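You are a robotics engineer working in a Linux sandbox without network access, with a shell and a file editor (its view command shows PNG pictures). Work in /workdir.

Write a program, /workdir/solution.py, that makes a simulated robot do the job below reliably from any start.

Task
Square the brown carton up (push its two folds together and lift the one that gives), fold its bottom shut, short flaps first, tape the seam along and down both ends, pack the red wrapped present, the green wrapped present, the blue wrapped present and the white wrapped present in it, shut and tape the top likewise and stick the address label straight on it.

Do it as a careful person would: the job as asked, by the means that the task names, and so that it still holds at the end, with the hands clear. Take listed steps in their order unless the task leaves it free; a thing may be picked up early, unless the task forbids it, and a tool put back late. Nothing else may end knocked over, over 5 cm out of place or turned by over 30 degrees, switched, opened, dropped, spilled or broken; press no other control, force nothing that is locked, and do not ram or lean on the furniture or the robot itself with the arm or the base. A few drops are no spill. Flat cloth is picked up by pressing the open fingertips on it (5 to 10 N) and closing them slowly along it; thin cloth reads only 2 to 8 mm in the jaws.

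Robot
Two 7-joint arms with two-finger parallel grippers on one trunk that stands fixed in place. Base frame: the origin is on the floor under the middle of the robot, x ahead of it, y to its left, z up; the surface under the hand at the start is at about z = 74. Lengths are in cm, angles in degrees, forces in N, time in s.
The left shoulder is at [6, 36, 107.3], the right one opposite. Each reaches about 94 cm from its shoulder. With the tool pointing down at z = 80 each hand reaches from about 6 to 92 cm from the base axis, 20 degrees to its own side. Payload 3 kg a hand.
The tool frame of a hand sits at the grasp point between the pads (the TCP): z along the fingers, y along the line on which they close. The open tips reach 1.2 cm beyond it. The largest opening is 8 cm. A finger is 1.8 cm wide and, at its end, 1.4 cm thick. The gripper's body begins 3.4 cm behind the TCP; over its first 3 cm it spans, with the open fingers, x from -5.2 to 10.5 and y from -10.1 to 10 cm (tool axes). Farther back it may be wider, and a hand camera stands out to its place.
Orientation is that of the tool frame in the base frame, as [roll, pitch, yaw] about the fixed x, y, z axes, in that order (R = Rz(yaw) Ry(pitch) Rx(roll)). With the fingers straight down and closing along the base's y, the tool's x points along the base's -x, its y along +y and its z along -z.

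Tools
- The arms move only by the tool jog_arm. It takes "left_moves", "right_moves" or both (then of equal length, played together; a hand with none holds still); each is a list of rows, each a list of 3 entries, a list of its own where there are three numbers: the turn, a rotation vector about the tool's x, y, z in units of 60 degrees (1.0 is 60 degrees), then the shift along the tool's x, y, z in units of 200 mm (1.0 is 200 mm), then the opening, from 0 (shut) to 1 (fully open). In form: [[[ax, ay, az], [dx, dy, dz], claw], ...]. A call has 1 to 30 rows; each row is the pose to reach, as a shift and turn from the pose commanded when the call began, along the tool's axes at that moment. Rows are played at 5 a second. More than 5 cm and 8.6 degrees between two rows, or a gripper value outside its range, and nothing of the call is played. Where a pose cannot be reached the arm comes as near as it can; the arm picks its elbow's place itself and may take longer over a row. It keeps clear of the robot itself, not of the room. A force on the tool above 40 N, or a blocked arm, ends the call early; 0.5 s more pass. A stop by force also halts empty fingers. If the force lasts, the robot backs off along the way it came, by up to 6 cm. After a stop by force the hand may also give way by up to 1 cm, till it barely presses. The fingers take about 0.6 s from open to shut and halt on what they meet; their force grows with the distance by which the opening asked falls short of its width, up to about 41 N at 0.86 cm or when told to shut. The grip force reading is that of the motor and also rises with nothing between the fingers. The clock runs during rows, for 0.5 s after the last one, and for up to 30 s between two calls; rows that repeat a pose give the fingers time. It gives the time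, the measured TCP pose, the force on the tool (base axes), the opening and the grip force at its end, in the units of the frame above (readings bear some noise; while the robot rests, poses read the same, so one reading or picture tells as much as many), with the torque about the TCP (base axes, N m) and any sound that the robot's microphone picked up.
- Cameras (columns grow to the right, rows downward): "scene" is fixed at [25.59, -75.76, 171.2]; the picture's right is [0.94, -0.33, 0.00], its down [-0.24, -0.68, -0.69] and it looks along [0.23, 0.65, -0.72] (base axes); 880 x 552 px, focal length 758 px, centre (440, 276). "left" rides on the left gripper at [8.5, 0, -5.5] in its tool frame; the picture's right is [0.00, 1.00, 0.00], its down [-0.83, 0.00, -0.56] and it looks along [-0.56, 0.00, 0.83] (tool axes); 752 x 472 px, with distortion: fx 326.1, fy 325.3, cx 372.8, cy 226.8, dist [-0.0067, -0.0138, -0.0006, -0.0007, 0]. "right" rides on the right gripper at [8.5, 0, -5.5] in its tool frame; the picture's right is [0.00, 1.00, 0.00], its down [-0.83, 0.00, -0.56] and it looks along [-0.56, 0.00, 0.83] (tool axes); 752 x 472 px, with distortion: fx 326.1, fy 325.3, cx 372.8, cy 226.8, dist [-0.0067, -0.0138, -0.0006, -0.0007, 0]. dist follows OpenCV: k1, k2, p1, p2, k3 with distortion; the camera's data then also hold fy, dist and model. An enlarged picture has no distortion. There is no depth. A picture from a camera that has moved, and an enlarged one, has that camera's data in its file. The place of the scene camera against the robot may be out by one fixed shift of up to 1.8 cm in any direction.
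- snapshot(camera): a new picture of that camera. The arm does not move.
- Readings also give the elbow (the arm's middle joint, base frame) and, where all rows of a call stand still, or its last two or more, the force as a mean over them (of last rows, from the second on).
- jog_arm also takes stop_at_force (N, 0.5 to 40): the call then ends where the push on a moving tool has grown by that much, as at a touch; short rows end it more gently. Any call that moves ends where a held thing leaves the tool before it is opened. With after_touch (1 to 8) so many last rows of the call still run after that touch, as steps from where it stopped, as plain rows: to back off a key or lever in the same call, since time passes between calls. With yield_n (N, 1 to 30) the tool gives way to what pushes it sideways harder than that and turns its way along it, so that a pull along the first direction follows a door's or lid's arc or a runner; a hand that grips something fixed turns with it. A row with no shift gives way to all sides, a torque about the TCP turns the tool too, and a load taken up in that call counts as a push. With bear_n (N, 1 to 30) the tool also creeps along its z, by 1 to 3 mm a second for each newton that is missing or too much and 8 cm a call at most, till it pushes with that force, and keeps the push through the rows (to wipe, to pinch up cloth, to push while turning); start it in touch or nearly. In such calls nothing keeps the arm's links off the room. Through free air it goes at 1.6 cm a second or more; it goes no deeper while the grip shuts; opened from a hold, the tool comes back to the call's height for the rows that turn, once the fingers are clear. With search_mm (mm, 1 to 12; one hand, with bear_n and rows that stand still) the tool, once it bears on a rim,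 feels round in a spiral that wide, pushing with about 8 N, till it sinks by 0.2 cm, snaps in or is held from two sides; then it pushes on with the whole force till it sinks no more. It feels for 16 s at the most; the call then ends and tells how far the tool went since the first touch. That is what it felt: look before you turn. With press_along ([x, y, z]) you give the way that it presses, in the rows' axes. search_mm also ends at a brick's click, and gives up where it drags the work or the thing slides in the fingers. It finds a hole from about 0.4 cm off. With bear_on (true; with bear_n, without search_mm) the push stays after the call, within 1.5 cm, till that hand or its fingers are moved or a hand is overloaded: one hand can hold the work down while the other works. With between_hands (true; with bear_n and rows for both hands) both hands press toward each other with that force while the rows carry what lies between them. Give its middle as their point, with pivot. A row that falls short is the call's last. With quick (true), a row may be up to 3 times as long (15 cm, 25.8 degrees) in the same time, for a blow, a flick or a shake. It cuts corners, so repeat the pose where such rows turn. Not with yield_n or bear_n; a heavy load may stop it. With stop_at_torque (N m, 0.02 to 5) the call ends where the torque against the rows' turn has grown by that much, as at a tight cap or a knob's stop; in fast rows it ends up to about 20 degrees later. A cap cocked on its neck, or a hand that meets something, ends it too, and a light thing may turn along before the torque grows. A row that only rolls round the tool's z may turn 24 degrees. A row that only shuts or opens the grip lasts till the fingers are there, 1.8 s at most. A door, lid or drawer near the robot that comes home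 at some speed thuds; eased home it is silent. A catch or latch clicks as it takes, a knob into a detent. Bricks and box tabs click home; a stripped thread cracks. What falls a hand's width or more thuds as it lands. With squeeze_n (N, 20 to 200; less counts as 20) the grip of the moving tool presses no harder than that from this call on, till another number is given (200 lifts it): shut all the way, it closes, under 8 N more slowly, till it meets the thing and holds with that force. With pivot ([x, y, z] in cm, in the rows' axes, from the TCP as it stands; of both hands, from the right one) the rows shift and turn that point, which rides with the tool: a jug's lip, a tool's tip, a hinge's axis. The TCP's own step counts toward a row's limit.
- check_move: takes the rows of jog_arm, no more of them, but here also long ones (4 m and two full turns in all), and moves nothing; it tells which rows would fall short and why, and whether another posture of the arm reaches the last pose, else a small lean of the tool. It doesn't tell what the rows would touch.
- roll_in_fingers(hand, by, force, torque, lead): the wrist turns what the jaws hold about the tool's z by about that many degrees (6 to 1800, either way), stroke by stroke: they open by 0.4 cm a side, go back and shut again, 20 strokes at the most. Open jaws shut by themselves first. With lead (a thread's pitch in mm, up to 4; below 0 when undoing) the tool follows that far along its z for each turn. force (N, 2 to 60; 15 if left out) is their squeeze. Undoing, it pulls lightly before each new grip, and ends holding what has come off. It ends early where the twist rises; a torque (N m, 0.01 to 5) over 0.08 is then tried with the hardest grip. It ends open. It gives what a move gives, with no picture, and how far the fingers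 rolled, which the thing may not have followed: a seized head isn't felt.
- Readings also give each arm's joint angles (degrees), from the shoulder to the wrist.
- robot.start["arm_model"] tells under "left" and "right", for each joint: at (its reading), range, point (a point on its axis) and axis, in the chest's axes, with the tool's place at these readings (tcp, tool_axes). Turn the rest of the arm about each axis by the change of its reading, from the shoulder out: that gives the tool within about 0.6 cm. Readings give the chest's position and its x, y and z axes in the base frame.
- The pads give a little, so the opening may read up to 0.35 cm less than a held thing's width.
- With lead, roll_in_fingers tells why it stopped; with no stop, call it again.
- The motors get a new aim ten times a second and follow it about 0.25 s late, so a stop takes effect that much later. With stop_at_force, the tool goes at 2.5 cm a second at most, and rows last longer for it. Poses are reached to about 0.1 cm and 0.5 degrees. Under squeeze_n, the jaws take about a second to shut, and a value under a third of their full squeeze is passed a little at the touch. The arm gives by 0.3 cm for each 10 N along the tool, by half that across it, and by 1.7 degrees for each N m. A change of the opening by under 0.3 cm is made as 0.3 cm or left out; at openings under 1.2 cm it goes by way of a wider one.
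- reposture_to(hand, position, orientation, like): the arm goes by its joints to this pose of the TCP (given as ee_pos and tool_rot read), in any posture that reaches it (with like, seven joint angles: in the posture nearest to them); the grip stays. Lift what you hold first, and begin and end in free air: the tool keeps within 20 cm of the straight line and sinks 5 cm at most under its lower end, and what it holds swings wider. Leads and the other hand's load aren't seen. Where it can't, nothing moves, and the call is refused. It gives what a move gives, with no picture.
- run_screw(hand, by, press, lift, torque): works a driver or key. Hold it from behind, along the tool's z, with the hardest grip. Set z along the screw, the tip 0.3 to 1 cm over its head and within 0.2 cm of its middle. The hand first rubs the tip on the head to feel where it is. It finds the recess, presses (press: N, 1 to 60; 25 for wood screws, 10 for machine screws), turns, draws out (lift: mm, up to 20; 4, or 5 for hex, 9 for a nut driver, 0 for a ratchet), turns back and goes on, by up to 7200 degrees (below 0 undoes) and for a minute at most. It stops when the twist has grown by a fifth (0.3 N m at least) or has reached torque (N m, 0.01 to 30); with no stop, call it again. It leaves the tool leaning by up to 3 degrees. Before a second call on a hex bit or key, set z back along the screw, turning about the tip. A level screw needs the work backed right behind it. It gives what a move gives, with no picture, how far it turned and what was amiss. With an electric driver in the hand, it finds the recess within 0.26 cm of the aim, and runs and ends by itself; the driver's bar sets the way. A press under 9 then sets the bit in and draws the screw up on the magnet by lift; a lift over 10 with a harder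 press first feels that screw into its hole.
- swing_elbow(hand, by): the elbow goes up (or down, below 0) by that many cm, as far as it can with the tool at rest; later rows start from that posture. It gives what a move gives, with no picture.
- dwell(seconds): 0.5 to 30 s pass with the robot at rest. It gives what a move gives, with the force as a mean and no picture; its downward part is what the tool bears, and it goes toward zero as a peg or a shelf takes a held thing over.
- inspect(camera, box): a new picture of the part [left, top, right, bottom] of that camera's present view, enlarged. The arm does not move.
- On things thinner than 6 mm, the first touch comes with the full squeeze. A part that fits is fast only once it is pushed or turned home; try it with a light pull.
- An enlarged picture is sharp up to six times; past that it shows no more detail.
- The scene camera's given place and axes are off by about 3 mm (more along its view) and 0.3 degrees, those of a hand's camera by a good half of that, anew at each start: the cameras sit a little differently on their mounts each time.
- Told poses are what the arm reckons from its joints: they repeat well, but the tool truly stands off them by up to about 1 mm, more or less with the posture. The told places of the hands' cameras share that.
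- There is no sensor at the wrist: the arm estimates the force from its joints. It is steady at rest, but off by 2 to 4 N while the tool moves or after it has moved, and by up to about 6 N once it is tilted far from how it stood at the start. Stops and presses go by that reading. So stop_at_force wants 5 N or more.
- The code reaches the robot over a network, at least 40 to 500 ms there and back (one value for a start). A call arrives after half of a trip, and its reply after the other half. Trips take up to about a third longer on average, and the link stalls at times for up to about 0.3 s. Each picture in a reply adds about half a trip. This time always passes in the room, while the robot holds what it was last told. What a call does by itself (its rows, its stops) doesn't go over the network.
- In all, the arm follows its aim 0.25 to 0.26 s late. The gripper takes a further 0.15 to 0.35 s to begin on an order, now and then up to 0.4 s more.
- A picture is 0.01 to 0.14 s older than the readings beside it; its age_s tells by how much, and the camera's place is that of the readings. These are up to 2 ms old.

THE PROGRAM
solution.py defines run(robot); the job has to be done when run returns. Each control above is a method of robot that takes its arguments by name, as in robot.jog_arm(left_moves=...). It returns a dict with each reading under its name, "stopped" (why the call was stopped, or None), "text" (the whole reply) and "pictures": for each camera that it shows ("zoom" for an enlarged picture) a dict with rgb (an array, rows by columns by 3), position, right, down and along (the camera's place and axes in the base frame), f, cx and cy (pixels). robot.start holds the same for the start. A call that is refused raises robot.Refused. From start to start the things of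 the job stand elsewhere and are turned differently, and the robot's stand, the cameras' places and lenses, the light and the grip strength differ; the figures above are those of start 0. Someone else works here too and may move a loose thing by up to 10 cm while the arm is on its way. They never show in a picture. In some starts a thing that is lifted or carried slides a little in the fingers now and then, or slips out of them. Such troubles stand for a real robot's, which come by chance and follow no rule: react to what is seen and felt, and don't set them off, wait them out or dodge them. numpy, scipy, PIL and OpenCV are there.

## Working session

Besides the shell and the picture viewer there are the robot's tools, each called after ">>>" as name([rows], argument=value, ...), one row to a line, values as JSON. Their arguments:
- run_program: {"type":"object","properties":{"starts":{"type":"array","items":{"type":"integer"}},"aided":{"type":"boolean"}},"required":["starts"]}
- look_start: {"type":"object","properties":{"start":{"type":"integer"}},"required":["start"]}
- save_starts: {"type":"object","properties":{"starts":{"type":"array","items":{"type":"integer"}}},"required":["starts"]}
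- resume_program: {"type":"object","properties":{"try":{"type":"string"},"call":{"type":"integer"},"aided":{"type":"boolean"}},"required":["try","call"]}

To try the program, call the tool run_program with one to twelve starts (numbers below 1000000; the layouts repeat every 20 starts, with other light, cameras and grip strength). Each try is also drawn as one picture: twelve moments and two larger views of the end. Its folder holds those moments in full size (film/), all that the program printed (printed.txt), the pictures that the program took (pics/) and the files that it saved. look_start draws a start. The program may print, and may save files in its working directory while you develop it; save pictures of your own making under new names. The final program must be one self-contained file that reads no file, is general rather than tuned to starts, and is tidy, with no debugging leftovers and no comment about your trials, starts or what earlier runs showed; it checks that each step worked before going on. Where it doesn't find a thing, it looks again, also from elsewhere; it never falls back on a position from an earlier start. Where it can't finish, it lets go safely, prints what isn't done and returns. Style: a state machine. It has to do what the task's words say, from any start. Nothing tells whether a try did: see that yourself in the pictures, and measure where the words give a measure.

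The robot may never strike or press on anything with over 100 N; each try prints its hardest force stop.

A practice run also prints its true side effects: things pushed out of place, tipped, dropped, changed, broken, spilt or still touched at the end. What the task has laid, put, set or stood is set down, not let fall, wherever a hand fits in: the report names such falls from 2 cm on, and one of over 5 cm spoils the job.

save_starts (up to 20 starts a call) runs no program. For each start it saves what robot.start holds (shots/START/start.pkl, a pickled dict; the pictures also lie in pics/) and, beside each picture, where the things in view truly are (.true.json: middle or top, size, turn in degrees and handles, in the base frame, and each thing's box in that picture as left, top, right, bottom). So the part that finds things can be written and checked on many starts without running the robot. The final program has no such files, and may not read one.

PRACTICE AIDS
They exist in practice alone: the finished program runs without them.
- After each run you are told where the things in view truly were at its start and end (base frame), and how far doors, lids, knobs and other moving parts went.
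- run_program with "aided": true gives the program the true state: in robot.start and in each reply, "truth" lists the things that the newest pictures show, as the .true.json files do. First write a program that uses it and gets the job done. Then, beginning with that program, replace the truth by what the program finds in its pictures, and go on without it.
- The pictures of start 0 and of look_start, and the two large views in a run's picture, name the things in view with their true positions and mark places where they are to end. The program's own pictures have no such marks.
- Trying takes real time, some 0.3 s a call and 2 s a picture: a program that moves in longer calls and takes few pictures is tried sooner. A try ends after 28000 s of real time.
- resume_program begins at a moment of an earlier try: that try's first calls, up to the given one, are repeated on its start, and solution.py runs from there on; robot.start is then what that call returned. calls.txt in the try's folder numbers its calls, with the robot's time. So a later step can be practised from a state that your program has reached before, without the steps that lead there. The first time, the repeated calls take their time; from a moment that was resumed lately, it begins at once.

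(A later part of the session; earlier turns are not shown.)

```bash
cd /workdir; cat src/p8*.py
```

```text
# ---------------------------------------------------------------- the job

STEPS = ('square the carton', 'fold the bottom', 'tape the bottom', *(f'pack the {name} present' for name in PRESENTS),
         'fold the top', 'tape the top', 'stick the label on')
SURVEYS = (((50, 16, 126, 3), (44, -26, 126, 18)), ((40, 24, 128, 10), (56, -34, 128, 2)),
           ((60, 8, 126, 0), (38, -16, 128, 8)))

# The hand's body fits the carton only along its middle, so the presents go there in two stacks. For each:
# the hand's lean, its offset along the present, the present's place across the carton and its foot at release.
STOWAGE = {'red': (15, 1.6, -1.3, 1.4), 'green': (20, -1.0, 3.6, 1.1), 'blue': (0, 1.4, -3.6, 4.3),
           'white': (10, -1.0, 3.6, 4.7)}


def sweep(*stations, step=5):
    """Values in steps from the first station through the others, without the first."""
    return [value for first, last in zip(stations, stations[1:])
            for value in np.linspace(first, last, int(np.ceil(np.abs(np.subtract(last, first)).max() / step)) + 1)[1:]]


def expect(condition, complaint):
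    if not condition:
        raise Trouble(complaint)


class Job:
    """Each state looks at what it needs, acts, checks the result and returns the next state."""

    def __init__(self, robot):
        self.arms, self.scene, self.done = Arms(robot), Scene(), set()
        self.flat = self.carton = self.place = self.gun_home = None
        self.setbacks, self.bends = Counter(), 0

    @property
    def end(self):
        """The end of the carton that is up."""
        return 'bottom' if self.carton.frame.p[2] > ON_FLAPS - 1 else 'top'

    def unpacked(self):
        return [name for name in PRESENTS if f'pack the {name} present' not in self.done]

    def next_state(self):
        """What the standing carton needs next, as it was last seen."""
        long, short = self.carton.long.values(), self.carton.short.values()
        if f'tape the {self.end}' in self.done:
            return self.turn_over if self.end == 'bottom' else self.take_label
        if self.end == 'top' and self.unpacked():
            return self.pack if max(long) < -45 else self.open_long_flaps
        if min(long) > 35:
            return self.hold_flaps_shut
        if min(short) > 45:
            return self.fold_long_flaps
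        lowest, highest = (-14, -2) if self.end == 'top' or self.setbacks['fold_short_flaps'] else (-14, 6)
        return self.fold_short_flaps if lowest < min(long) and max(long) < highest else self.raise_long_flaps

    # ---- looking

    def clear_height(self):
        return (self.carton.frame.p[2] if self.carton else ON_FLAPS) + 12

    def clutter(self):
        return [frame @ solid for frame, solid in self.scene.small_things()]

    def overview(self, which=0):
        self.arms.travel(self.clear_height(), **{hand: aim_camera(vec(x, y, z), (x + ahead, y, TABLE), -X).jaws(8)
                                                 for hand, (x, y, z, ahead) in zip(HANDS, SURVEYS[which])})
        return [self.arms.look(hand) for hand in HANDS]

    def views_across(self, centre, z, yaw=65):
        self.arms.travel(self.clear_height(), **{hand: overlook(sign, centre, z, yaw) for hand, sign in SIGN.items()})
        self.arms.unwind()
        return [self.arms.look(hand, self.clutter()) for hand in HANDS]

    def measure(self, *guesses):
        """Look at the standing carton and keep whichever guess, once fitted, shows it best."""
        frame = guesses[0].frame
        for yaw, rise in ((65, 28), (45, 34)):
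            carton = best_carton(self.views_across(frame.p, min(frame.p[2] + rise, 121), yaw), guesses)
            if carton:
                self.carton = carton
                return carton
        raise Trouble('the carton is not seen as expected')

    def taken(self):
        """Where no present and no board can be."""
        scene = self.scene
        solids = [rectangle(0, scene.edge, -90, 90), rectangle(0, 120, scene.left_end, 90)]
        solids += gun_solids(scene.gun) + [scene.feeder @ FEEDER, scene.label @ LABEL]
        solids += [scene.leaflet @ rectangle(-0.5, 30, -25, 25)] if scene.leaflet else []
        return solids + (self.carton.solids()[:1] if self.carton else [self.flat @ FLAT])

    # ---- states

    def survey(self):
        scene, views = self.scene, []
        for which in range(len(SURVEYS)):
            views += self.overview(which)
            scene.edge, scene.right_end, scene.left_end = find_table(views)
            scene.leaflet, scene.gun = find_leaflet(views, scene.edge), find_gun(views)
            scene.label = scene.feeder = find_label(views)
            self.flat = find_flat_carton(views)
            if self.flat and scene.gun and scene.label:
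                scene.board = find_board(views, self.taken())
            if scene.board:
                scene.presents = {name: find_present(views[-2], name, scene.board, self.taken()) for name in PRESENTS}
                if all(scene.presents.values()) and scene.leaflet:
                    break
        expect(scene.board, 'the things of the job were not all found')
        return self.slide_carton

    def find_flat_again(self):
        for which in range(len(SURVEYS)):
            flat = find_flat_carton(self.overview(which))
            if flat:
                self.flat = flat
                return
        raise Trouble('the flat carton was not found')

    def follow_flat(self, hands):
        """True if the flat carton still lies about where it was seen."""
        flat = follow_flat_carton([self.arms.look(hand, self.clutter()) for hand in hands], self.flat)
        if flat and self.flat.gap(flat)[0] < 2 and self.flat.gap(flat)[1] < 5:
            self.flat = flat
            return True
        self.find_flat_again()
        return False

    def slide_carton(self):
        """Slide the flat carton to where both hands fit beside its folds, the one that gives on the left."""
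        arms, goal = self.arms, self.scene.place_for_squaring(self.flat)
        for _ in range(4):
            shift, turn = self.flat.gap(goal)
            if shift < 1.2 and turn < 4:
                break
            midway = self.flat.toward(goal, 0.5).yaw
            press = Pose([0, 0, 2.3], down(wrap(midway - 45, 180) + 45 - midway), 8)
            arms.travel(TABLE + 20, left=overlook(1, goal.p + 20 * Y, TABLE + 42), right=self.flat @ press.up(12))
            if not self.follow_flat(HANDS):
                continue
            arms.move(right=self.flat @ press.up(1), step=2.5)
            arms.move(right=self.flat @ press.up(-0.6), step=0.3)
            arms.move(right=[frame @ press.up(-0.6) for frame in self.scene.way_to_slide(self.flat, goal)],
                      step=1, turn=3)
            self.find_flat_again()
        expect(self.flat.gap(goal)[0] < 3 and self.flat.gap(goal)[1] < 10, 'the flat carton did not slide')
        return self.square

    def square(self):
        """Push the folds together, lift the one that gives, and open the tube past square so that it stays open."""
        arms = self.arms
        arms.travel(TABLE + 20, **{hand: self.flat @ beside_fold(sign, 1, 16) for hand, sign in SIGN.items()})
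        if not self.follow_flat(HANDS):
            return self.slide_carton
        flat, preload = self.flat, 0.72 + 0.2 * self.setbacks['square']
        arms.move_both(flat, beside_fold, [(1, 4)], step=2.5)
        expect(not arms.move_both(flat, beside_fold, [(1, 1.4)], step=0.5, stop_at_force=10),
               'a hand met something beside the carton')
        arms.move_both(flat, beside_fold, [-preload], step=0.25)
        arms.move(left=[flat @ fold_lifted(angle, preload) for angle in sweep(0, 35, step=1.5)])
        arms.move_both(flat, folds_opened, sweep((37.5, 0, 0), (60, 25, 10), (90, 40, 20), (115, 60, 32), step=3.5))
        arms.move_both(flat, folds_opened, sweep((115, 60, 32), (136, 78, 42), step=2), stop_at_force=15)
        arms.move_both(flat, folds_opened, sweep((122, 66, 35), (110, 57, 30), (85, 40, 22), (66, 30, 20), step=3.5))
        arms.move(left=arms.aim[LEFT].moved(flat.R @ vec(-8, 0, 4)),
                  right=arms.aim[RIGHT].moved(flat.R @ vec(3, 0, 10)), step=0.8)
        return self.stand_up

    def stand_up(self):
        """Pinch the upper bottom flap and set the tube on its top flaps, its long walls across the robot."""
        arms = self.arms
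        tube = find_lying_carton(self.views_across(self.flat.p, TABLE + 40), self.flat)
        if tube is None:
            self.find_flat_again()
            return self.slide_carton if self.setback(self.square, 'the carton did not open') else None
        x, y, yaw, corner = tube
        crease = level(x, y, yaw) @ level(2 * HALF_WIDTH * cos(corner), -5.05, 90, SKIN + 2 * HALF_WIDTH * sin(corner))
        self.place = self.scene.place_for_taping(ON_FLAPS, self.flat.p)
        arms.travel(TABLE + 28, left=crease @ at_lying_flap(12, 12, 40), right=overlook(-1, self.place.p - 22 * Y, 112))
        arms.move(left=crease @ [at_lying_flap(11.5, 0.5), at_lying_flap(5.3, 0)], step=2)
        arms.move(left=[crease @ at_lying_flap(5.3, rise, 62, opening)
                        for rise, opening in ((0.3, 3), (0.8, 1.5)) + ((1.5, 0),) * 4])
        expect(arms.pose[LEFT].opening > 0.15, 'the flap was missed')
        standing = Carton(level(*self.place.p[:2], 90, ON_FLAPS), 85 - corner)
        pinch = standing.frame @ Pose([-HALF_WIDTH * cos(corner), -HALF_WIDTH * sin(corner), 5.65], down(180), 0)
        with arms.carrying():
            arms.move(left=[crease @ at_lying_flap(5.3, 9, 62, 0), crease @ at_lying_flap(1, 16, 40, 0), pinch.up(8)],
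                      step=2, turn=5)
            arms.move(left=pinch.up(2.5), step=1.5)
        arms.move(left=pinch.up(-1.2), step=0.4, stop_at_force=6)
        arms.grip(LEFT, 4)
        self.measure(standing)
        self.done.add('square the carton')
        return self.next_state()

    def turn_carton(self, goal):
        """Pinch the right long flap and carry the open carton to the goal frame."""
        arms = self.arms
        for _ in range(3):
            carton = self.carton
            shift, turn = carton.frame.gap(goal)
            if shift < 2 and turn < 6:
                return
            pinch = pinch_right_flap(carton.long[-1])
            arms.travel(self.clear_height() + 2, left=overlook(1, goal.p + 14 * Y, self.clear_height() + 10),
                        right=carton.frame @ pinch.up(4))
            missed = arms.move(right=carton.frame @ pinch, step=0.5, stop_at_force=10) or arms.grip(RIGHT, 0) < 0.15
            if not missed:
                pinch = pinch.jaws(0)
                arms.move(right=[carton.frame.toward(goal, share) @ pinch.up(0.6) for share in np.linspace(0, 1, 17)]
                          + [goal @ pinch], step=1.5)
                carton = carton.placed(goal)
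            arms.grip(RIGHT, 4)
            self.measure(carton)
        raise Trouble('the carton did not turn')

    def fold_short_flaps(self):
        """Both at once and past level, so that they stay well bent."""
        arms = self.arms
        if self.end == 'top':
            self.place = self.scene.place_for_taping(ON_BOTTOM, self.carton.frame.p)
        self.turn_carton(level(*self.place.p[:2], 90, self.place.p[2]))
        frame = self.carton.frame
        arms.travel(self.clear_height(), **{hand: frame @ at_short(sign, -4, 12) for hand, sign in SIGN.items()})
        arms.move_both(frame, at_short, [(-3.5, 4)], step=2)
        arms.move_both(frame, push_short, [0, *sweep(0, 128)], step=0.6, stop_at_force=20)
        reached = (frame.inv() @ arms.aim[LEFT]).p
        angle = np.clip(bearing([reached[2], 11 - reached[0]]), 0, 90)
        arms.move_both(frame, push_short, [angle, 0.7 * angle, 0.45 * angle], step=1)
        arms.move_both(frame, at_short, [(0, 12)])
        self.measure(Carton(frame, 2, self.carton.long.values(), (60, 60)))
        expect(min(self.carton.short.values()) > 45, 'the short flaps did not fold')
        return self.next_state()

    def fold_long_flaps(self):
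        """Upright short flaps would wedge the long ones, so they are held down until the right one covers them."""
        arms = self.arms
        self.turn_carton(self.place)
        frame, (left, right), x = self.carton.frame, self.carton.long.values(), self.carton.between_short_flaps(4.4)

        def edge(side, first, last):
            return [frame @ on_long_edge(side, angle) for angle in sweep(first, last, step=4)]
        arms.travel(self.clear_height(), left=frame @ press_short_flaps(x, 11, 0),
                    right=frame @ on_long_edge(-1, right, 4))
        if right < 35:
            arms.move(left=frame @ press_short_flaps(x, 6, 0), step=2.5)
            arms.move(left=frame @ [press_short_flaps(x, 0, 0), press_short_flaps(x, -1, 8)], step=0.8)
        arms.move(right=frame @ on_long_edge(-1, right, 0.6), step=1.5)
        arms.move(right=frame @ on_long_edge(-1, right), step=0.3)
        if right < 35:
            arms.move(right=edge(-1, right, 40))
            arms.move(left=frame @ press_short_flaps(x, 11, 8), step=2)
        arms.move(left=frame @ [on_long_edge(1, left, 4), on_long_edge(1, left, 0.6)], step=1.5)
        arms.move(right=edge(-1, max(right, 40), 90))
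        arms.move(left=frame @ on_long_edge(1, left), step=0.3)
        arms.move(left=edge(1, left, 90))
        arms.move_both(frame, on_long_edge, [(angle, 0.3, 55) for angle in (80, 70, 60, 50, 40)] + [(35, 3, 45)],
                       step=1)
        self.measure(Carton(frame, 2, (47, 47), (85, 85)))
        expect(min(self.carton.long.values()) > 35, 'the long flaps did not fold')
        return self.next_state()

    def hold_flaps_shut(self):
        arms, frame = self.arms, self.carton.frame
        arms.travel(self.clear_height(), left=frame @ on_long_flaps(35, 5), right=frame @ Pose([2, -20, 20], down(90), 8))
        arms.move(left=frame @ on_long_flaps(35, 1), step=2)
        arms.move(left=[frame @ on_long_flaps(angle) for angle in sweep(35, 90)] + [frame @ on_long_flaps(90, -0.4)])
        shut = best_carton([arms.look(RIGHT, self.clutter())], [Carton(frame, 2, (90, 90), (90, 90))])
        expect(shut and min(shut.long.values()) > 75, 'the long flaps are not shut')
        self.carton = shut
        self.done.add(f'fold the {self.end}')
        return self.take_gun

    def take_gun(self):
        arms, scene = self.arms, self.scene
        for rise, back in ((16, 0), (16, 0), (34, 6), (16, 0), (34, -6), (16, 0)):
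            arms.travel(self.clear_height() + 2, right=scene.gun @ Pose([-5 - back, -1.8, rise], down(0), 8))
            gun = find_gun([arms.look(RIGHT)])
            settled = gun is not None and rise < 20 and gun.gap(scene.gun)[0] < 2
            scene.gun = gun or scene.gun
            if settled:
                break
        expect(settled, 'the tape gun was not found')
        grip = scene.gun @ GUN_GRIP.jaws(6)
< truncated lines 284-285 >
...  expect(not arms.move(right=grip.up(0.5), step=0.5, stop_at_force=10), 'the hand met the tape gun too early')
        arms.move(right=grip, step=0.3)
        expect(1.8 < arms.grip(RIGHT, 0, squeeze_n=200) < 2.6, 'the tape gun was missed')
        self.gun_home, scene.gun = scene.gun, None
        arms.move(right=grip.jaws(0).up(11), step=1.2)
        arms.move(right=grip.jaws(0).at_height(self.clear_height() + 12))
        return self.tape

    def gun_at(self, x, rise, tilt, y=0, twist=0):
        """The right hand's pose for a station of the gun, twisted against the handle by so many degrees."""
        grip = Pose(GUN_GRIP.p, rot(Z, twist) @ GUN_GRIP.R, 0)
        return self.carton.frame @ gun_on_lid(x, rise, tilt, y) @ grip

    def roll_on_wall(self, end, tilt, first, last):
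        """The jaws give under the gun's leverage, so a twist of the hand sets the roller's push."""
        arms, x = self.arms, end * (HALF_LENGTH + SKIN + 1)
        twist = np.interp(arms.squeeze[RIGHT], (20, 34), (11, 3)) + 2 * (end < 0)
        arms.sounds.clear()
        for extra in (0, 4):
            arms.move(right=[self.gun_at(x, first, tilt, twist=-end * (twist + extra)),
                             self.gun_at(x, last, tilt, twist=-end * (twist + extra + 2))], step=0.45, turn=2)
            if arms.sounds.count('rip') >= 3:
                break
        arms.move(right=self.gun_at(x, last, tilt), turn=3)
        expect('rip' in arms.sounds, 'the tape did not stick to the wall')

    def roll_on_lid(self, stations, rise, weight):
        """Keep the roller's push at about 9 N; the rise that does so."""
        for x, tilt in stations:
            self.arms.move(right=self.gun_at(x, rise, tilt), step=0.7)
            rise = np.clip(rise + (self.arms.force[RIGHT][2] - weight - 9) / 30, 0.2, 1.6)
        return rise

    def tape(self):
        """Up the far wall, along the seam and down the near wall; tilting the gun back then cuts the tape."""
        arms, frame, gun = self.arms, self.carton.frame, self.gun_at
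        start = gun(0, 8, 0, GUN_BESIDE_WALL - 12)
        arms.move(right=[Pose([*arms.aim[RIGHT].p[:2], start.p[2]], start.R, 0), start])
        arms.move(right=gun(0, -3.5, 0, GUN_BESIDE_WALL - 12), step=2.5)
        arms.move(right=gun(0, -3.5, 0, GUN_BESIDE_WALL), step=0.8)
        arms.move(right=[gun(0, -3.5, 0, GUN_BESIDE_WALL - 1.5), gun(2, 4, 0, GUN_BESIDE_WALL - 1.5), gun(14.5, 4, 0),
                         gun(14, -6, 0), gun(13.2, -6, 0)], step=2)
        weight = arms.force[RIGHT][2]
        self.roll_on_wall(1, 0, -6, -0.8)
        arms.move(right=[gun(12.6, 0.6, 0), gun(11.8, 1.9, 0), gun(10, 1.9, 0)], step=0.6)
        rise = self.roll_on_lid(((10, 0), (10, 0), (8, 0), (4, 0)), 1, weight)
        expect(arms.pose[RIGHT].opening < 2.5, 'the roller is caught')
        arms.move(left=[frame @ on_long_flaps(90, 1.5), frame @ on_long_flaps(90, 3).moved(6 * Y)], step=1)
        arms.move(left=[frame @ on_long_flaps(90, 7).moved(14 * Y), frame @ hold_beside_tape(10).moved(8 * Y)])
        rise = self.roll_on_lid(((1, 5), (-2, 10), (-6, 20), (-9, 28)), rise, weight)
        arms.move(left=frame @ [hold_beside_tape(6), hold_beside_tape(1)], step=2.5)
        arms.move(left=frame @ hold_beside_tape(-0.7), step=0.3)
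        arms.move(right=[gun(-10.6, rise, 32), gun(-11.5, 2, 40), gun(-13.2, 1.2, 55), gun(-13.2, -0.8, 66)], step=0.7)
        self.roll_on_wall(-1, 66, -0.8, -5.8)
        for tilt in range(46, 20, -4):
            arms.move(right=gun(-12, -5.8, tilt), turn=3)
            if 'snap' in arms.sounds:
                break
        arms.move(right=[gun(-15, -5, tilt), gun(-15, 8, tilt)], step=1.5)
        arms.move(right=gun(-12, 8, 30, -18), left=frame @ hold_beside_tape(10), step=2.5)
        return self.check_taped

    def put_gun_back(self):
        arms, home = self.arms, self.gun_home @ GUN_GRIP.jaws(0)
        arms.travel(self.clear_height() + 12, right=home.at_height(self.clear_height() + 12))
        arms.move(right=home.up(12), step=2.5)
        arms.move(right=home.up(1.5), step=1)
        arms.move(right=home.up(-0.5), step=0.3, stop_at_force=9)
        arms.grip(RIGHT, 6)
        self.scene.gun, self.gun_home = self.gun_home, None

    def check_taped(self):
        self.put_gun_back()
        frame = self.carton.frame
        self.measure(Carton(frame, 2, (90, 90), (90, 90)))
        expect(min(self.carton.long.values()) > 75, 'the tape does not hold the flaps')
        self.done.add(f'tape the {self.end}')
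        return self.next_state()

    def turn_over(self):
        """Squeeze the long walls between both hands' fingertips and roll the carton end over end."""
        arms, axis = self.arms, self.carton.frame.at_height(0)

        def squeeze(*stations, **options):
            return arms.move_both(axis, squeeze_wall, stations, **options)
        arms.travel(self.clear_height(), **{hand: axis @ squeeze_wall(sign, FLIP_GRIP_Z + 14, 0, 4)
                                            for hand, sign in SIGN.items()})
        squeeze((FLIP_GRIP_Z + 5, 0, 1.5), step=2.5)
        expect(not squeeze((FLIP_GRIP_Z, 0, 1.5), step=0.5, stop_at_force=10), 'a hand met something beside the carton')
        squeeze((FLIP_GRIP_Z, 0, -0.8), step=0.4)
        with arms.carrying():
            squeeze((FLIP_Z, 0, -0.8), step=1.5)
            squeeze(*((FLIP_Z, turn, -0.8) for turn in sweep(0, 180, step=6)))
            squeeze((FLIP_END_Z + 1.5, 180, -0.8), step=1.2)
        squeeze((FLIP_END_Z - 0.1, 180, -0.8), step=0.3)
        squeeze((FLIP_END_Z, 180, 1.5), step=0.5)
        squeeze((FLIP_END_Z + 6, 180, 2), (FLIP_END_Z + 22, 180, 6), (FLIP_END_Z + 22, 90, 6))
        self.measure(Carton(axis.at_height(ON_BOTTOM), -2), self.carton)
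        expect(self.end == 'top', 'the carton was not turned over')
        return self.next_state()

    def open_long_flaps(self):
        """Bend the long flaps far out, so that they stay clear of the hand's camera."""
        arms, frame = self.arms, self.carton.frame
        arms.travel(self.clear_height(), **{hand: frame @ at_long(sign, 2, 11, 15) for hand, sign in SIGN.items()})
        arms.move_both(frame, at_long, [(2, 5.5, 15)], step=2)
        arms.move_both(frame, push_long_out, [0, *sweep(0, -125, step=6)])
        arms.move_both(frame, push_long_out, [-100, -75, -50], step=1.5)
        self.measure(Carton(frame, self.carton.shear, (-64, -64)))
        expect(max(self.carton.long.values()) < -45, 'the long flaps did not stay open')
        return self.next_state()

    def grasp_for(self, name):
        """The grasp of a present that has the most room, with the wrist in the middle of its range."""
        size, present, (lean, offset, _, _) = PRESENTS[name], self.scene.presents[name], STOWAGE[name]
        others = copy(self.scene)
        others.presents = {key: frame for key, frame in self.scene.presents.items() if key != name}
        grasps = [present @ level(0, 0, turn, 0) @ Pose([-offset, 0, size[2] - 0.6], leaning(0, lean), size[1] + 1.6)
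                  for turn in range(0, 360, 90 if size[0] == size[1] else 180)]
        return min(grasps, key=lambda grasp: np.sum(np.maximum(1 - others.clearances(cloud(hand_at(grasp))), 0) ** 2)
                   + (wrap(bearing(-grasp.R[:, 0]) + 55) / 130) ** 8 + abs(wrap(bearing(-grasp.R[:, 0]) + 55)) / 1000)

    def reach_for(self, name):
        """Hover over the present until it is seen right below; the grasp for it."""
        arms, scene = self.arms, self.scene
        overviews = iter(range(len(SURVEYS)))
        for _ in range(7):
            before = scene.presents[name]
            if before:
                arms.travel(self.clear_height() + 3, left=self.grasp_for(name).up(13).jaws(8))
                views = [arms.look(LEFT)]
            else:
                views = self.overview(next(overviews, 0))
            found = [find_present(view, name, scene.board, self.taken()) for view in views]
            scene.presents[name] = next(filter(None, found), None)
            if before and scene.presents[name] and before.gap(scene.presents[name])[0] < 3:
                return self.grasp_for(name)
        raise Trouble(f'the {name} present was not found')

    def pack(self):
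        arms, floor = self.arms, self.carton.frame.at_height(TABLE)
        name = self.unpacked()[0]
        size, (lean, offset, across, foot) = PRESENTS[name], STOWAGE[name]
        arms.travel(self.clear_height(), right=overlook(-1, floor.p - 20 * Y, TABLE + 36))
        grasp = self.reach_for(name)
        arms.move(left=grasp.up(3), step=2.5)
        expect(not arms.move(left=grasp, step=0.5, stop_at_force=10), f'the hand met the {name} present too early')
        expect(abs(arms.grip(LEFT, 0, squeeze_n=20) - size[1]) < 0.5, f'the {name} present was missed')
        stowed = floor @ Pose([0, across + offset, foot + size[2] - 0.6], leaning(-90, lean), 0)
        with arms.carrying():
            arms.move(left=grasp.jaws(0).up(3), step=1.5)
            arms.move(left=[grasp.jaws(0).at_height(TABLE + 25), stowed.at_height(TABLE + 25)])
            arms.move(left=stowed.at_height(TABLE + 16), step=2.5)
        arms.move(left=stowed, step=0.5, stop_at_force=12)
        expect(abs(arms.pose[LEFT].opening - size[1]) < 0.5, f'the {name} present slipped out')
        arms.grip(LEFT, size[1] + 1.2)
        if name == 'red':
            arms.move(left=[floor @ Pose([0, y, z], leaning(-90, lean), opening) for y, z, lean, opening in (
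                (0.3, 6, 15, size[1] + 1.2), (3.8, 6, 24, 2), (3.8, 4.2, 24, 2), (0.8, 4.2, 16, 2), (1.5, 5, 17, 2))],
                step=0.7)
        arms.move(left=arms.aim[LEFT].at_height(TABLE + 25), step=2.5)
        self.scene.presents[name] = None
        self.done.add(f'pack the {name} present')
        self.measure(self.carton)
        return self.next_state()

    def raise_long_flaps(self):
        """Bring the long flaps back to just outside upright, where the short ones pass between them."""
        arms, frame, angles = self.arms, self.carton.frame, self.carton.long
        self.bends += 1
        expect(self.bends % 5, 'the long flaps do not stay upright')
        inward = [hand for hand, sign in SIGN.items() if angles[sign] > -14]
        if len(inward) < 2:
            first = min(angles.values()) - 10
            outside = against_flap(first - 5, 8.5, 30, 0.9, 1)
            arms.travel(self.clear_height(), **{hand: frame @ at_long(sign, outside[0] - 1, 14, 15)
                                                for hand, sign in SIGN.items()})
            arms.move_both(frame, at_long, [(*outside, 30)], step=2.5)
            arms.move_both(frame, push_long_in, [first, *sweep(first, 14 + 4 * self.bends, step=7)])
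            arms.move_both(frame, at_long, [(-7, 7, 35)], step=1.5)
        else:
            arms.travel(self.clear_height(), **{hand: frame @ at_long(sign, 2.8, 12, 15) for hand, sign in SIGN.items()})
            arms.move_both(frame, at_long, [(2.8, 6, 12)], step=2)
            arms.move_both(frame, push_long_out, [-12], step=0.5)
            arms.move_both(frame, at_long, [(2.8, 6, 12)])
        self.measure(Carton(frame, self.carton.shear, (-5, -5), self.carton.short.values()))
        return self.next_state()

    def take_label(self):
        arms, scene = self.arms, self.scene
        arms.travel(self.clear_height(), right=overlook(-1, self.carton.frame.p - 20 * Y, TABLE + 36))
        for rise in (17, 17, 30, 17):
            arms.travel(self.clear_height(), left=scene.label @ Pose([-4, 0, rise], down(-60), 8))
            label = find_label([arms.look(LEFT)])
            settled = label is not None and rise < 20 and label.gap(scene.label)[0] < 2
            scene.label = scene.feeder = label or scene.label
            if settled:
                break
        expect(settled, 'the label was not found')
        arms.move(left=label @ at_label(0, 10, 50, 4.5))
        arms.move(left=label @ [at_label(0.5, 3, 50, 4.5), at_label(0.7, 0.4, 50, 4.5), at_label(1.2, 0.4, 50, 4.5)],
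                  step=1)
        arms.grip(LEFT, 0, squeeze_n=200)
        arms.move(left=label @ [at_label(1.5, 2.5, 45, 0), at_label(2.5, 6, 40, 0), at_label(3, 12, 40, 0)], step=0.6)
        return self.stick_label

    def stick_label(self):
        """Stand the hanging label on its far end on the left flap, tip it down flat, let go and press it on."""
        arms, frame = self.arms, self.carton.frame
        arms.move(left=frame @ lay_label(57).up(8), step=2.5)
        arms.move(left=frame @ lay_label(57).up(1), step=1.5)
        arms.move(left=[frame @ lay_label(angle) for angle in (57, *sweep(57, 0))], step=0.6)
        arms.grip(LEFT, 1.2)
        arms.move(left=frame @ lay_label(0, 1.2, 3), step=0.3)
        arms.move(left=frame @ lay_label(0, 1.2, 8), step=1)
        laid = frame @ level(-0.5, 3.6, 0, LID)
        arms.travel(self.clear_height(), left=laid @ Pose([0, -3, 14], down(-90), 8))
        label = find_label_on_lid(arms.look(LEFT), laid)
        expect(label, 'the label is not on the carton')
        for x in (4, 0, -4):
            press = label @ tool([x, 0, 0], down(0), 3)
            arms.move(left=press.up(2), step=2.5)
            arms.move(left=press.up(-0.8), step=0.3, stop_at_force=10)
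            arms.move(left=press.up(2), step=1)
        expect(abs(wrap(label.yaw - frame.yaw, 180)) < 10, 'the label is crooked')
        self.done.add('stick the label on')
        return None

    # ---- setbacks

    def setback(self, state, reason):
        """Note it; True while the state is worth another try."""
        print(f'{state.__name__}: {reason}')
        self.setbacks[state.__name__] += 1
        return self.setbacks[state.__name__] < 4

    def let_go(self):
        """Put the gun back if it is held and take the hands clear."""
        for hand in HANDS:
            try:
                if hand == RIGHT and self.gun_home:
                    self.put_gun_back()
                self.arms.withdraw(hand, self.clear_height())
            except Trouble as trouble:
                print(f'letting go: {trouble}')

    def look_again(self):
        if not self.scene.board:
            return self.survey
        if not self.carton:
            return self.stand_up
        guesses = [self.carton]
        if self.end == 'bottom' and 'tape the bottom' in self.done:
            guesses.append(Carton(self.carton.frame.at_height(ON_BOTTOM)))
        self.measure(*guesses)
        return self.next_state()

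    def run(self, state):
        while state:
            try:
                state = state()
            except Trouble as trouble:
                state = self.look_again if self.setback(state, trouble) else None
                self.let_go()
        self.let_go()
        left_over = [step for step in STEPS if step not in self.done]
        print('Not done: ' + ', '.join(left_over) if left_over else 'All done.')


def run(robot):
    job = Job(robot)
    job.run(job.survey)
```

```bash
cd /workdir; cat src/p5*.py src/p7*.py
```

```text
# ---------------------------------------------------------------- hand poses

TIP = vec(0, 0, 1.2)
TIP_EDGE = vec(0.9, 0, 1.2)
CAMERA = Pose([8.5, 0, -5.5], np.column_stack([(0, 1, 0), (-0.8268, 0, -0.5625), (-0.5625, 0, 0.8268)]))
SIGN = {LEFT: 1, RIGHT: -1}


def tool(point, R, opening=None, offset=TIP):
    """The hand pose that puts its fingertips (or another point of it) there."""
    return Pose(np.asarray(point, float) - R @ offset, R, opening)


def leaning(yaw, lean):
    """Like down(yaw), with the hand leaning away from its camera."""
    return down(yaw) @ rot(Y, lean)


def aim_camera(position, target, up):
    along = unit(np.subtract(target, position))
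    downward = unit(along * (up @ along) - up)
    return Pose(position, np.column_stack([np.cross(downward, along), downward, along])) @ CAMERA.inv()


def overlook(sign, centre, z, yaw=65):
    """Fingers down beside the centre, on the left (+1) or right, the camera looking across it."""
    return Pose([*(centre[:2] - 13 * heading(-sign * yaw)[:2]), z], down(-sign * yaw), 8)


# In the flat carton's frame; sign +1 is the fold beside the short panel, the one that gives.

FLAT_HALF, FLAT_CREASE = 18.5, vec(3.5, 0, 0.35)
FOLD_CONTACT = vec(-0.9, 0, 0.5)


def beside_fold(sign, gap, z=1.4):
    return Pose([-sign * (FLAT_HALF + 0.9 + gap), 0, z], down(90 - 90 * sign), 4)


def fold_lifted(angle, preload):
    return beside_fold(1, -preload).moved(22 * vec(1 - cos(angle), 0, sin(angle)))


def folds_opened(sign, corner, roll, tilt):
    """At a fold while the tube, opened to this corner angle, rolls on its lower crease."""
    if sign > 0:
        point = vec(-22 * cos(corner - roll) - 0.5, 0, 22 * sin(corner - roll))
    else:
        point = vec(15 * cos(roll) + 0.1, 0, 15 * sin(roll) + 0.5)
    return tool(FLAT_CREASE + point, rot(Y, -sign * tilt) @ down(90 - 90 * sign), 4, FOLD_CONTACT)


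def at_lying_flap(out, rise, pitch=62, opening=5):
    """In a frame on the crease of the lying tube's upper bottom flap, x into the tube."""
    return Pose([-out, 0, rise], rot(Y, -pitch) @ down(-90), opening)


# In the standing carton's frame.

def against_flap(angle, radius, tilt, half_width, face):
    """(inward, up) from the crease of a fingertip that touches a flap's outer (+1) or inner (-1) face."""
    normal, corner = vec(cos(angle), -sin(angle)), half_width * vec(cos(tilt), sin(tilt))
    on_flap = radius * vec(sin(angle), cos(angle)) - (face + 1) * SKIN * normal
    return on_flap - face * corner * np.clip(3 * normal @ corner, -1, 1)


def at_short(end, inward, z):
    """Shut fingers over a short flap; the long flap passes between them and the camera."""
    return tool([end * (11 - inward), 3.7, z], rot(Y, 35 * end) @ down(-90), 0)


def push_short(end, angle):
    return at_short(end, *against_flap(angle, np.interp(angle, (90, 128), (4.5, 4)), 35, 1.4, 1))


def at_long(side, inward, z, tilt):
    return tool([0, side * (7.5 - inward), z + LONG_CREASE], rot(X, -side * tilt) @ down(-90 * side), 0)


def push_long_in(side, angle):
    radius, tilt = np.interp(angle, (-20, 0, 50, 90), (7, 6.5, 6.5, 5)), np.interp(angle, (30, 90), (35, 50))
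    return at_long(side, *against_flap(angle, radius, tilt, 0.9, 1), tilt)


def push_long_out(side, angle):
    return at_long(side, *against_flap(angle, 6, 10, 0.9, -1), 10)


def on_long_flap(angle, radius):
    """(distance from the seam, height) of a point on a long flap's outer face."""
    return (HALF_WIDTH - radius * sin(angle) + SKIN * cos(angle),
            LONG_CREASE + radius * cos(angle) + SKIN * sin(angle))


def pinch_right_flap(angle):
    return Pose([0, -HALF_WIDTH + 5.5 * sin(angle), 5.9], down(0), 4)


def press_short_flaps(x, z, lean):
    """One finger on each short flap, close to the left long flap."""
    return tool([x, 4.4 + z * sin(lean), z], rot(X, -lean) @ down(-90), 8)


def on_long_edge(side, angle, rise=-0.5, tilt=None):
    """Shut fingertips on a long flap's free edge: pushing its face instead would tip the carton over."""
    tilt = tilt or np.interp(angle, (0, 40, 60, 90), (20, 35, 35, 55))
    (y, z), slope = on_long_flap(angle, FLAP - 0.9), max(tilt, 90 - angle)
    return tool([-2.8 * side, side * (y - 0.9 * cos(slope)), z + 0.9 * sin(slope) + rise],
                rot(X, -side * tilt) @ down(-90 * side), 0)


def on_long_flaps(angle, rise=0):
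    """At the near end, one finger on each long flap."""
    y, z = on_long_flap(angle, 5.3)
    return tool([-7, 0, z + rise], rot(Y, -15) @ down(0), min(2 * y, 8), TIP_EDGE)


def hold_beside_tape(rise):
    return tool([5, 4.5, LID + rise], rot(X, -25) @ down(-90), 5, TIP_EDGE)


GUN_GRIP = Pose([-4.1, -1.77, 0], leaning(0, 8))
GUN_BESIDE_WALL = -(HALF_WIDTH + SKIN + 2.8)


def gun_on_lid(x, rise, tilt, y=0):
    """The gun's frame with its roller's axis at x on the seam, the handle tilted toward -x."""
    return tool([x, y, LID + rise], rot(Y, -tilt) @ np.column_stack([-Z, X, -Y]), offset=GUN_ROLLER)


FLIP_GRIP_Z, FLIP_Z, FLIP_END_Z = TABLE + 11.2, TABLE + 18.5, TABLE + 6.7


def squeeze_wall(side, z, turn, gap):
    """Open fingertips on a long wall of a carton turned about its cross axis; z counts from the frame."""
    tilt = 15 * cos(turn)
    point = [0, side * (HALF_WIDTH + SKIN + gap + 0.9 * abs(sin(tilt))), 0]
    return Pose([0, 0, z], rot(Y, turn)) @ tool(point, rot(X, -side * (90 - tilt)) @ down(-90 * side), 8)


def lay_label(angle, opening=0, back=0):
    """Holding the label's near end while the rest, standing on its far end, is tipped to this angle."""
    bend = [5.2 - 7.6 * cos(angle), 3.6, LID + 7.6 * sin(angle)]
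    return tool(bend, rot(Y, -38 - 12 * angle / 57) @ down(-90), opening, TIP + (2.4 + back) * Z)


def at_label(inward, rise, pitch, opening):
    """In the label's frame, with the fingertips this far past its free end."""
    return tool([LABEL[0, 0] + inward, 0, rise], rot(Y, pitch - 90) @ down(-90), opening)


# ---------------------------------------------------------------- the robot

class Trouble(Exception):
    """A step did not work."""


class Slip(Trouble):
    """What a hand carried has left it."""


class Arms:
    """Moves the hands through poses in the base frame and keeps their readings."""

    def __init__(self, robot):
        self.robot, self.sounds, self.table_colour = robot, [], {}
        self.read(robot.start)
        self.aim, self.trail, self.stopped = dict(self.pose), [], set()

    def read(self, reply):
        self.sounds += str(reply.get('heard') or '').replace(',', ' ').split()
        if 'left_ee_pos' in reply:
            self.pose = {hand: Pose(reply[f'{hand}_ee_pos'],
                                    Rotation.from_euler('xyz', reply[f'{hand}_tool_rot'], degrees=True).as_matrix(),
                                    reply[f'{hand}_opening']) for hand in HANDS}
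            self.force = {hand: np.array(reply[f'{hand}_force']) for hand in HANDS}
            self.squeeze = {hand: reply[f'{hand}_grasp_force'] for hand in HANDS}
            self.joints = {hand: np.array(reply[f'{hand}_joint angles']) for hand in HANDS}

    def call(self, tool_name, **arguments):
        try:
            reply = getattr(self.robot, tool_name)(**arguments)
        except self.robot.Refused as refusal:
            raise Trouble(f'{tool_name} was refused: {refusal}')
        self.read(reply)
        return reply

    def rows(self, paths, step, turn):
        """The hands' paths in step with each other, cut into rows of at most step cm and turn degrees."""
        rows = [dict(self.aim)]
        for index in range(max(map(len, paths.values()))):
            start = rows[-1]
            goal = {**start, **{hand: path[min(index, len(path) - 1)] for hand, path in paths.items()}}
            count = int(np.ceil(max(max(np.divide(start[hand].gap(goal[hand]), (step, turn))) for hand in paths)
                                - 1e-6)) or 1
            rows += [{hand: start[hand].toward(goal[hand], share) for hand in HANDS}
                     for share in np.arange(1, count + 1) / count]
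        return rows[1:]

    def move(self, left=None, right=None, step=3.5, turn=8, **options):
        """Go through these poses; True if stop_at_force ended the move at a touch."""
        paths = {hand: path if isinstance(path, list) else [path]
                 for hand, path in zip(HANDS, (left, right)) if path is not None}
        rows = self.rows(paths, step, turn)
        for part in np.array_split(rows, -(-len(rows) // 30)):
            moves = {f'{hand}_moves': [self.jog_row(hand, row[hand]) for row in part] for hand in paths}
            reply = self.call('jog_arm', **moves, **options)
            problem = reply['stopped'] or next((key for key in reply if 'out of reach' in key), None)
            passed = [self.aim, *part]
            if not problem:
                self.trail += passed[:-1]
                self.aim = dict(part[-1])
                continue
            nearest = np.argmin([sum(row[hand].gap(self.pose[hand])[0] for hand in paths) for row in passed])
            self.trail += passed[:nearest]
            self.stopped.update(paths)
            self.aim = {**self.aim, **{hand: self.pose[hand].jaws(passed[nearest][hand].opening) for hand in paths}}
            if 'as much as was asked' in problem:
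                return True
            raise (Slip if 'left the tool' in problem else Trouble)(problem.split(';')[0])
        return False

    def jog_row(self, hand, pose):
        change = self.aim[hand].inv() @ pose
        return [(rotvec(change.R) / 60).tolist(), (change.p / 20).tolist(), float(np.clip(pose.opening / 8, 0, 1))]

    def move_both(self, frame, pose_of, stations, **options):
        """Mirrored moves: pose_of(sign, *station) in the frame, for each station in turn."""
        return self.move(**{hand: [frame @ pose_of(sign, *np.atleast_1d(station)) for station in stations]
                            for hand, sign in SIGN.items()}, **options)

    def travel(self, above, **goals):
        """Up to this height, across, and down to the goals in free air, where an aim lost in a stop is set right."""
        self.move(**{hand: [self.aim[hand].up(max(above - self.aim[hand].p[2], 0)),
                            goal.up(max(above - goal.p[2], 0)), goal] for hand, goal in goals.items()})
        for hand in self.stopped & set(goals):
            self.aim[hand] = self.pose[hand].jaws(goals[hand].opening)
        self.stopped -= set(goals)

    @contextmanager
    def carrying(self):
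        """Should a move fail in here, what the hands still hold is taken back the way it came."""
        self.trail = []
        try:
            yield
        except Trouble as trouble:
            if self.trail and not isinstance(trouble, Slip):
                self.move(**{hand: [row[hand] for row in self.trail[::-1]] for hand in HANDS}, stop_at_force=15)
            raise

    def withdraw(self, hand, height):
        """Open the fingers if they hold something, feel back along them and rise to this height."""
        aim, width = self.aim[hand], self.pose[hand].opening
        if aim.p[2] < height - 1:
            if aim.opening < width - 0.1:
                self.grip(hand, width + 1.5)
            self.move(**{hand: self.aim[hand].moved(-4 * aim.R[:, 2])}, stop_at_force=15)
            self.move(**{hand: self.aim[hand].up(max(height - self.aim[hand].p[2], 0))}, step=1.5)

    def grip(self, hand, opening, **options):
        """The opening that the fingers come to."""
        self.move(**{hand: self.aim[hand].jaws(opening)}, **options)
        return self.pose[hand].opening

    def unwind(self):
        """With the fingers down in free air: bring arms that have wound themselves up back to elbow up."""
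        for hand, sign in SIGN.items():
            aim, third = self.aim[hand], 10 + 10 * sign
            if abs(self.joints[hand][2] - third) > 25 or abs(self.joints[hand][4]) > 60:
                like = [0, 10, third, 115, 0, 55, float(sign * bearing(-aim.R[:, 0]) + 20)]
                self.call('reposture_to', hand=hand, position=aim.p.tolist(), like=like,
                          orientation=Rotation.from_matrix(aim.R).as_euler('xyz', degrees=True).tolist())

    def look(self, hand, hidden=()):
        other = LEFT if hand == RIGHT else RIGHT
        picture = self.call('snapshot', camera=hand)['pictures'][hand]
        view = View(picture, hand_at(self.pose[hand])[:3] + hand_at(self.pose[other]) + list(hidden))
        if hand not in self.table_colour:
            self.table_colour[hand] = view.table_colour()
        view.balance(self.table_colour[hand])
        return view
```

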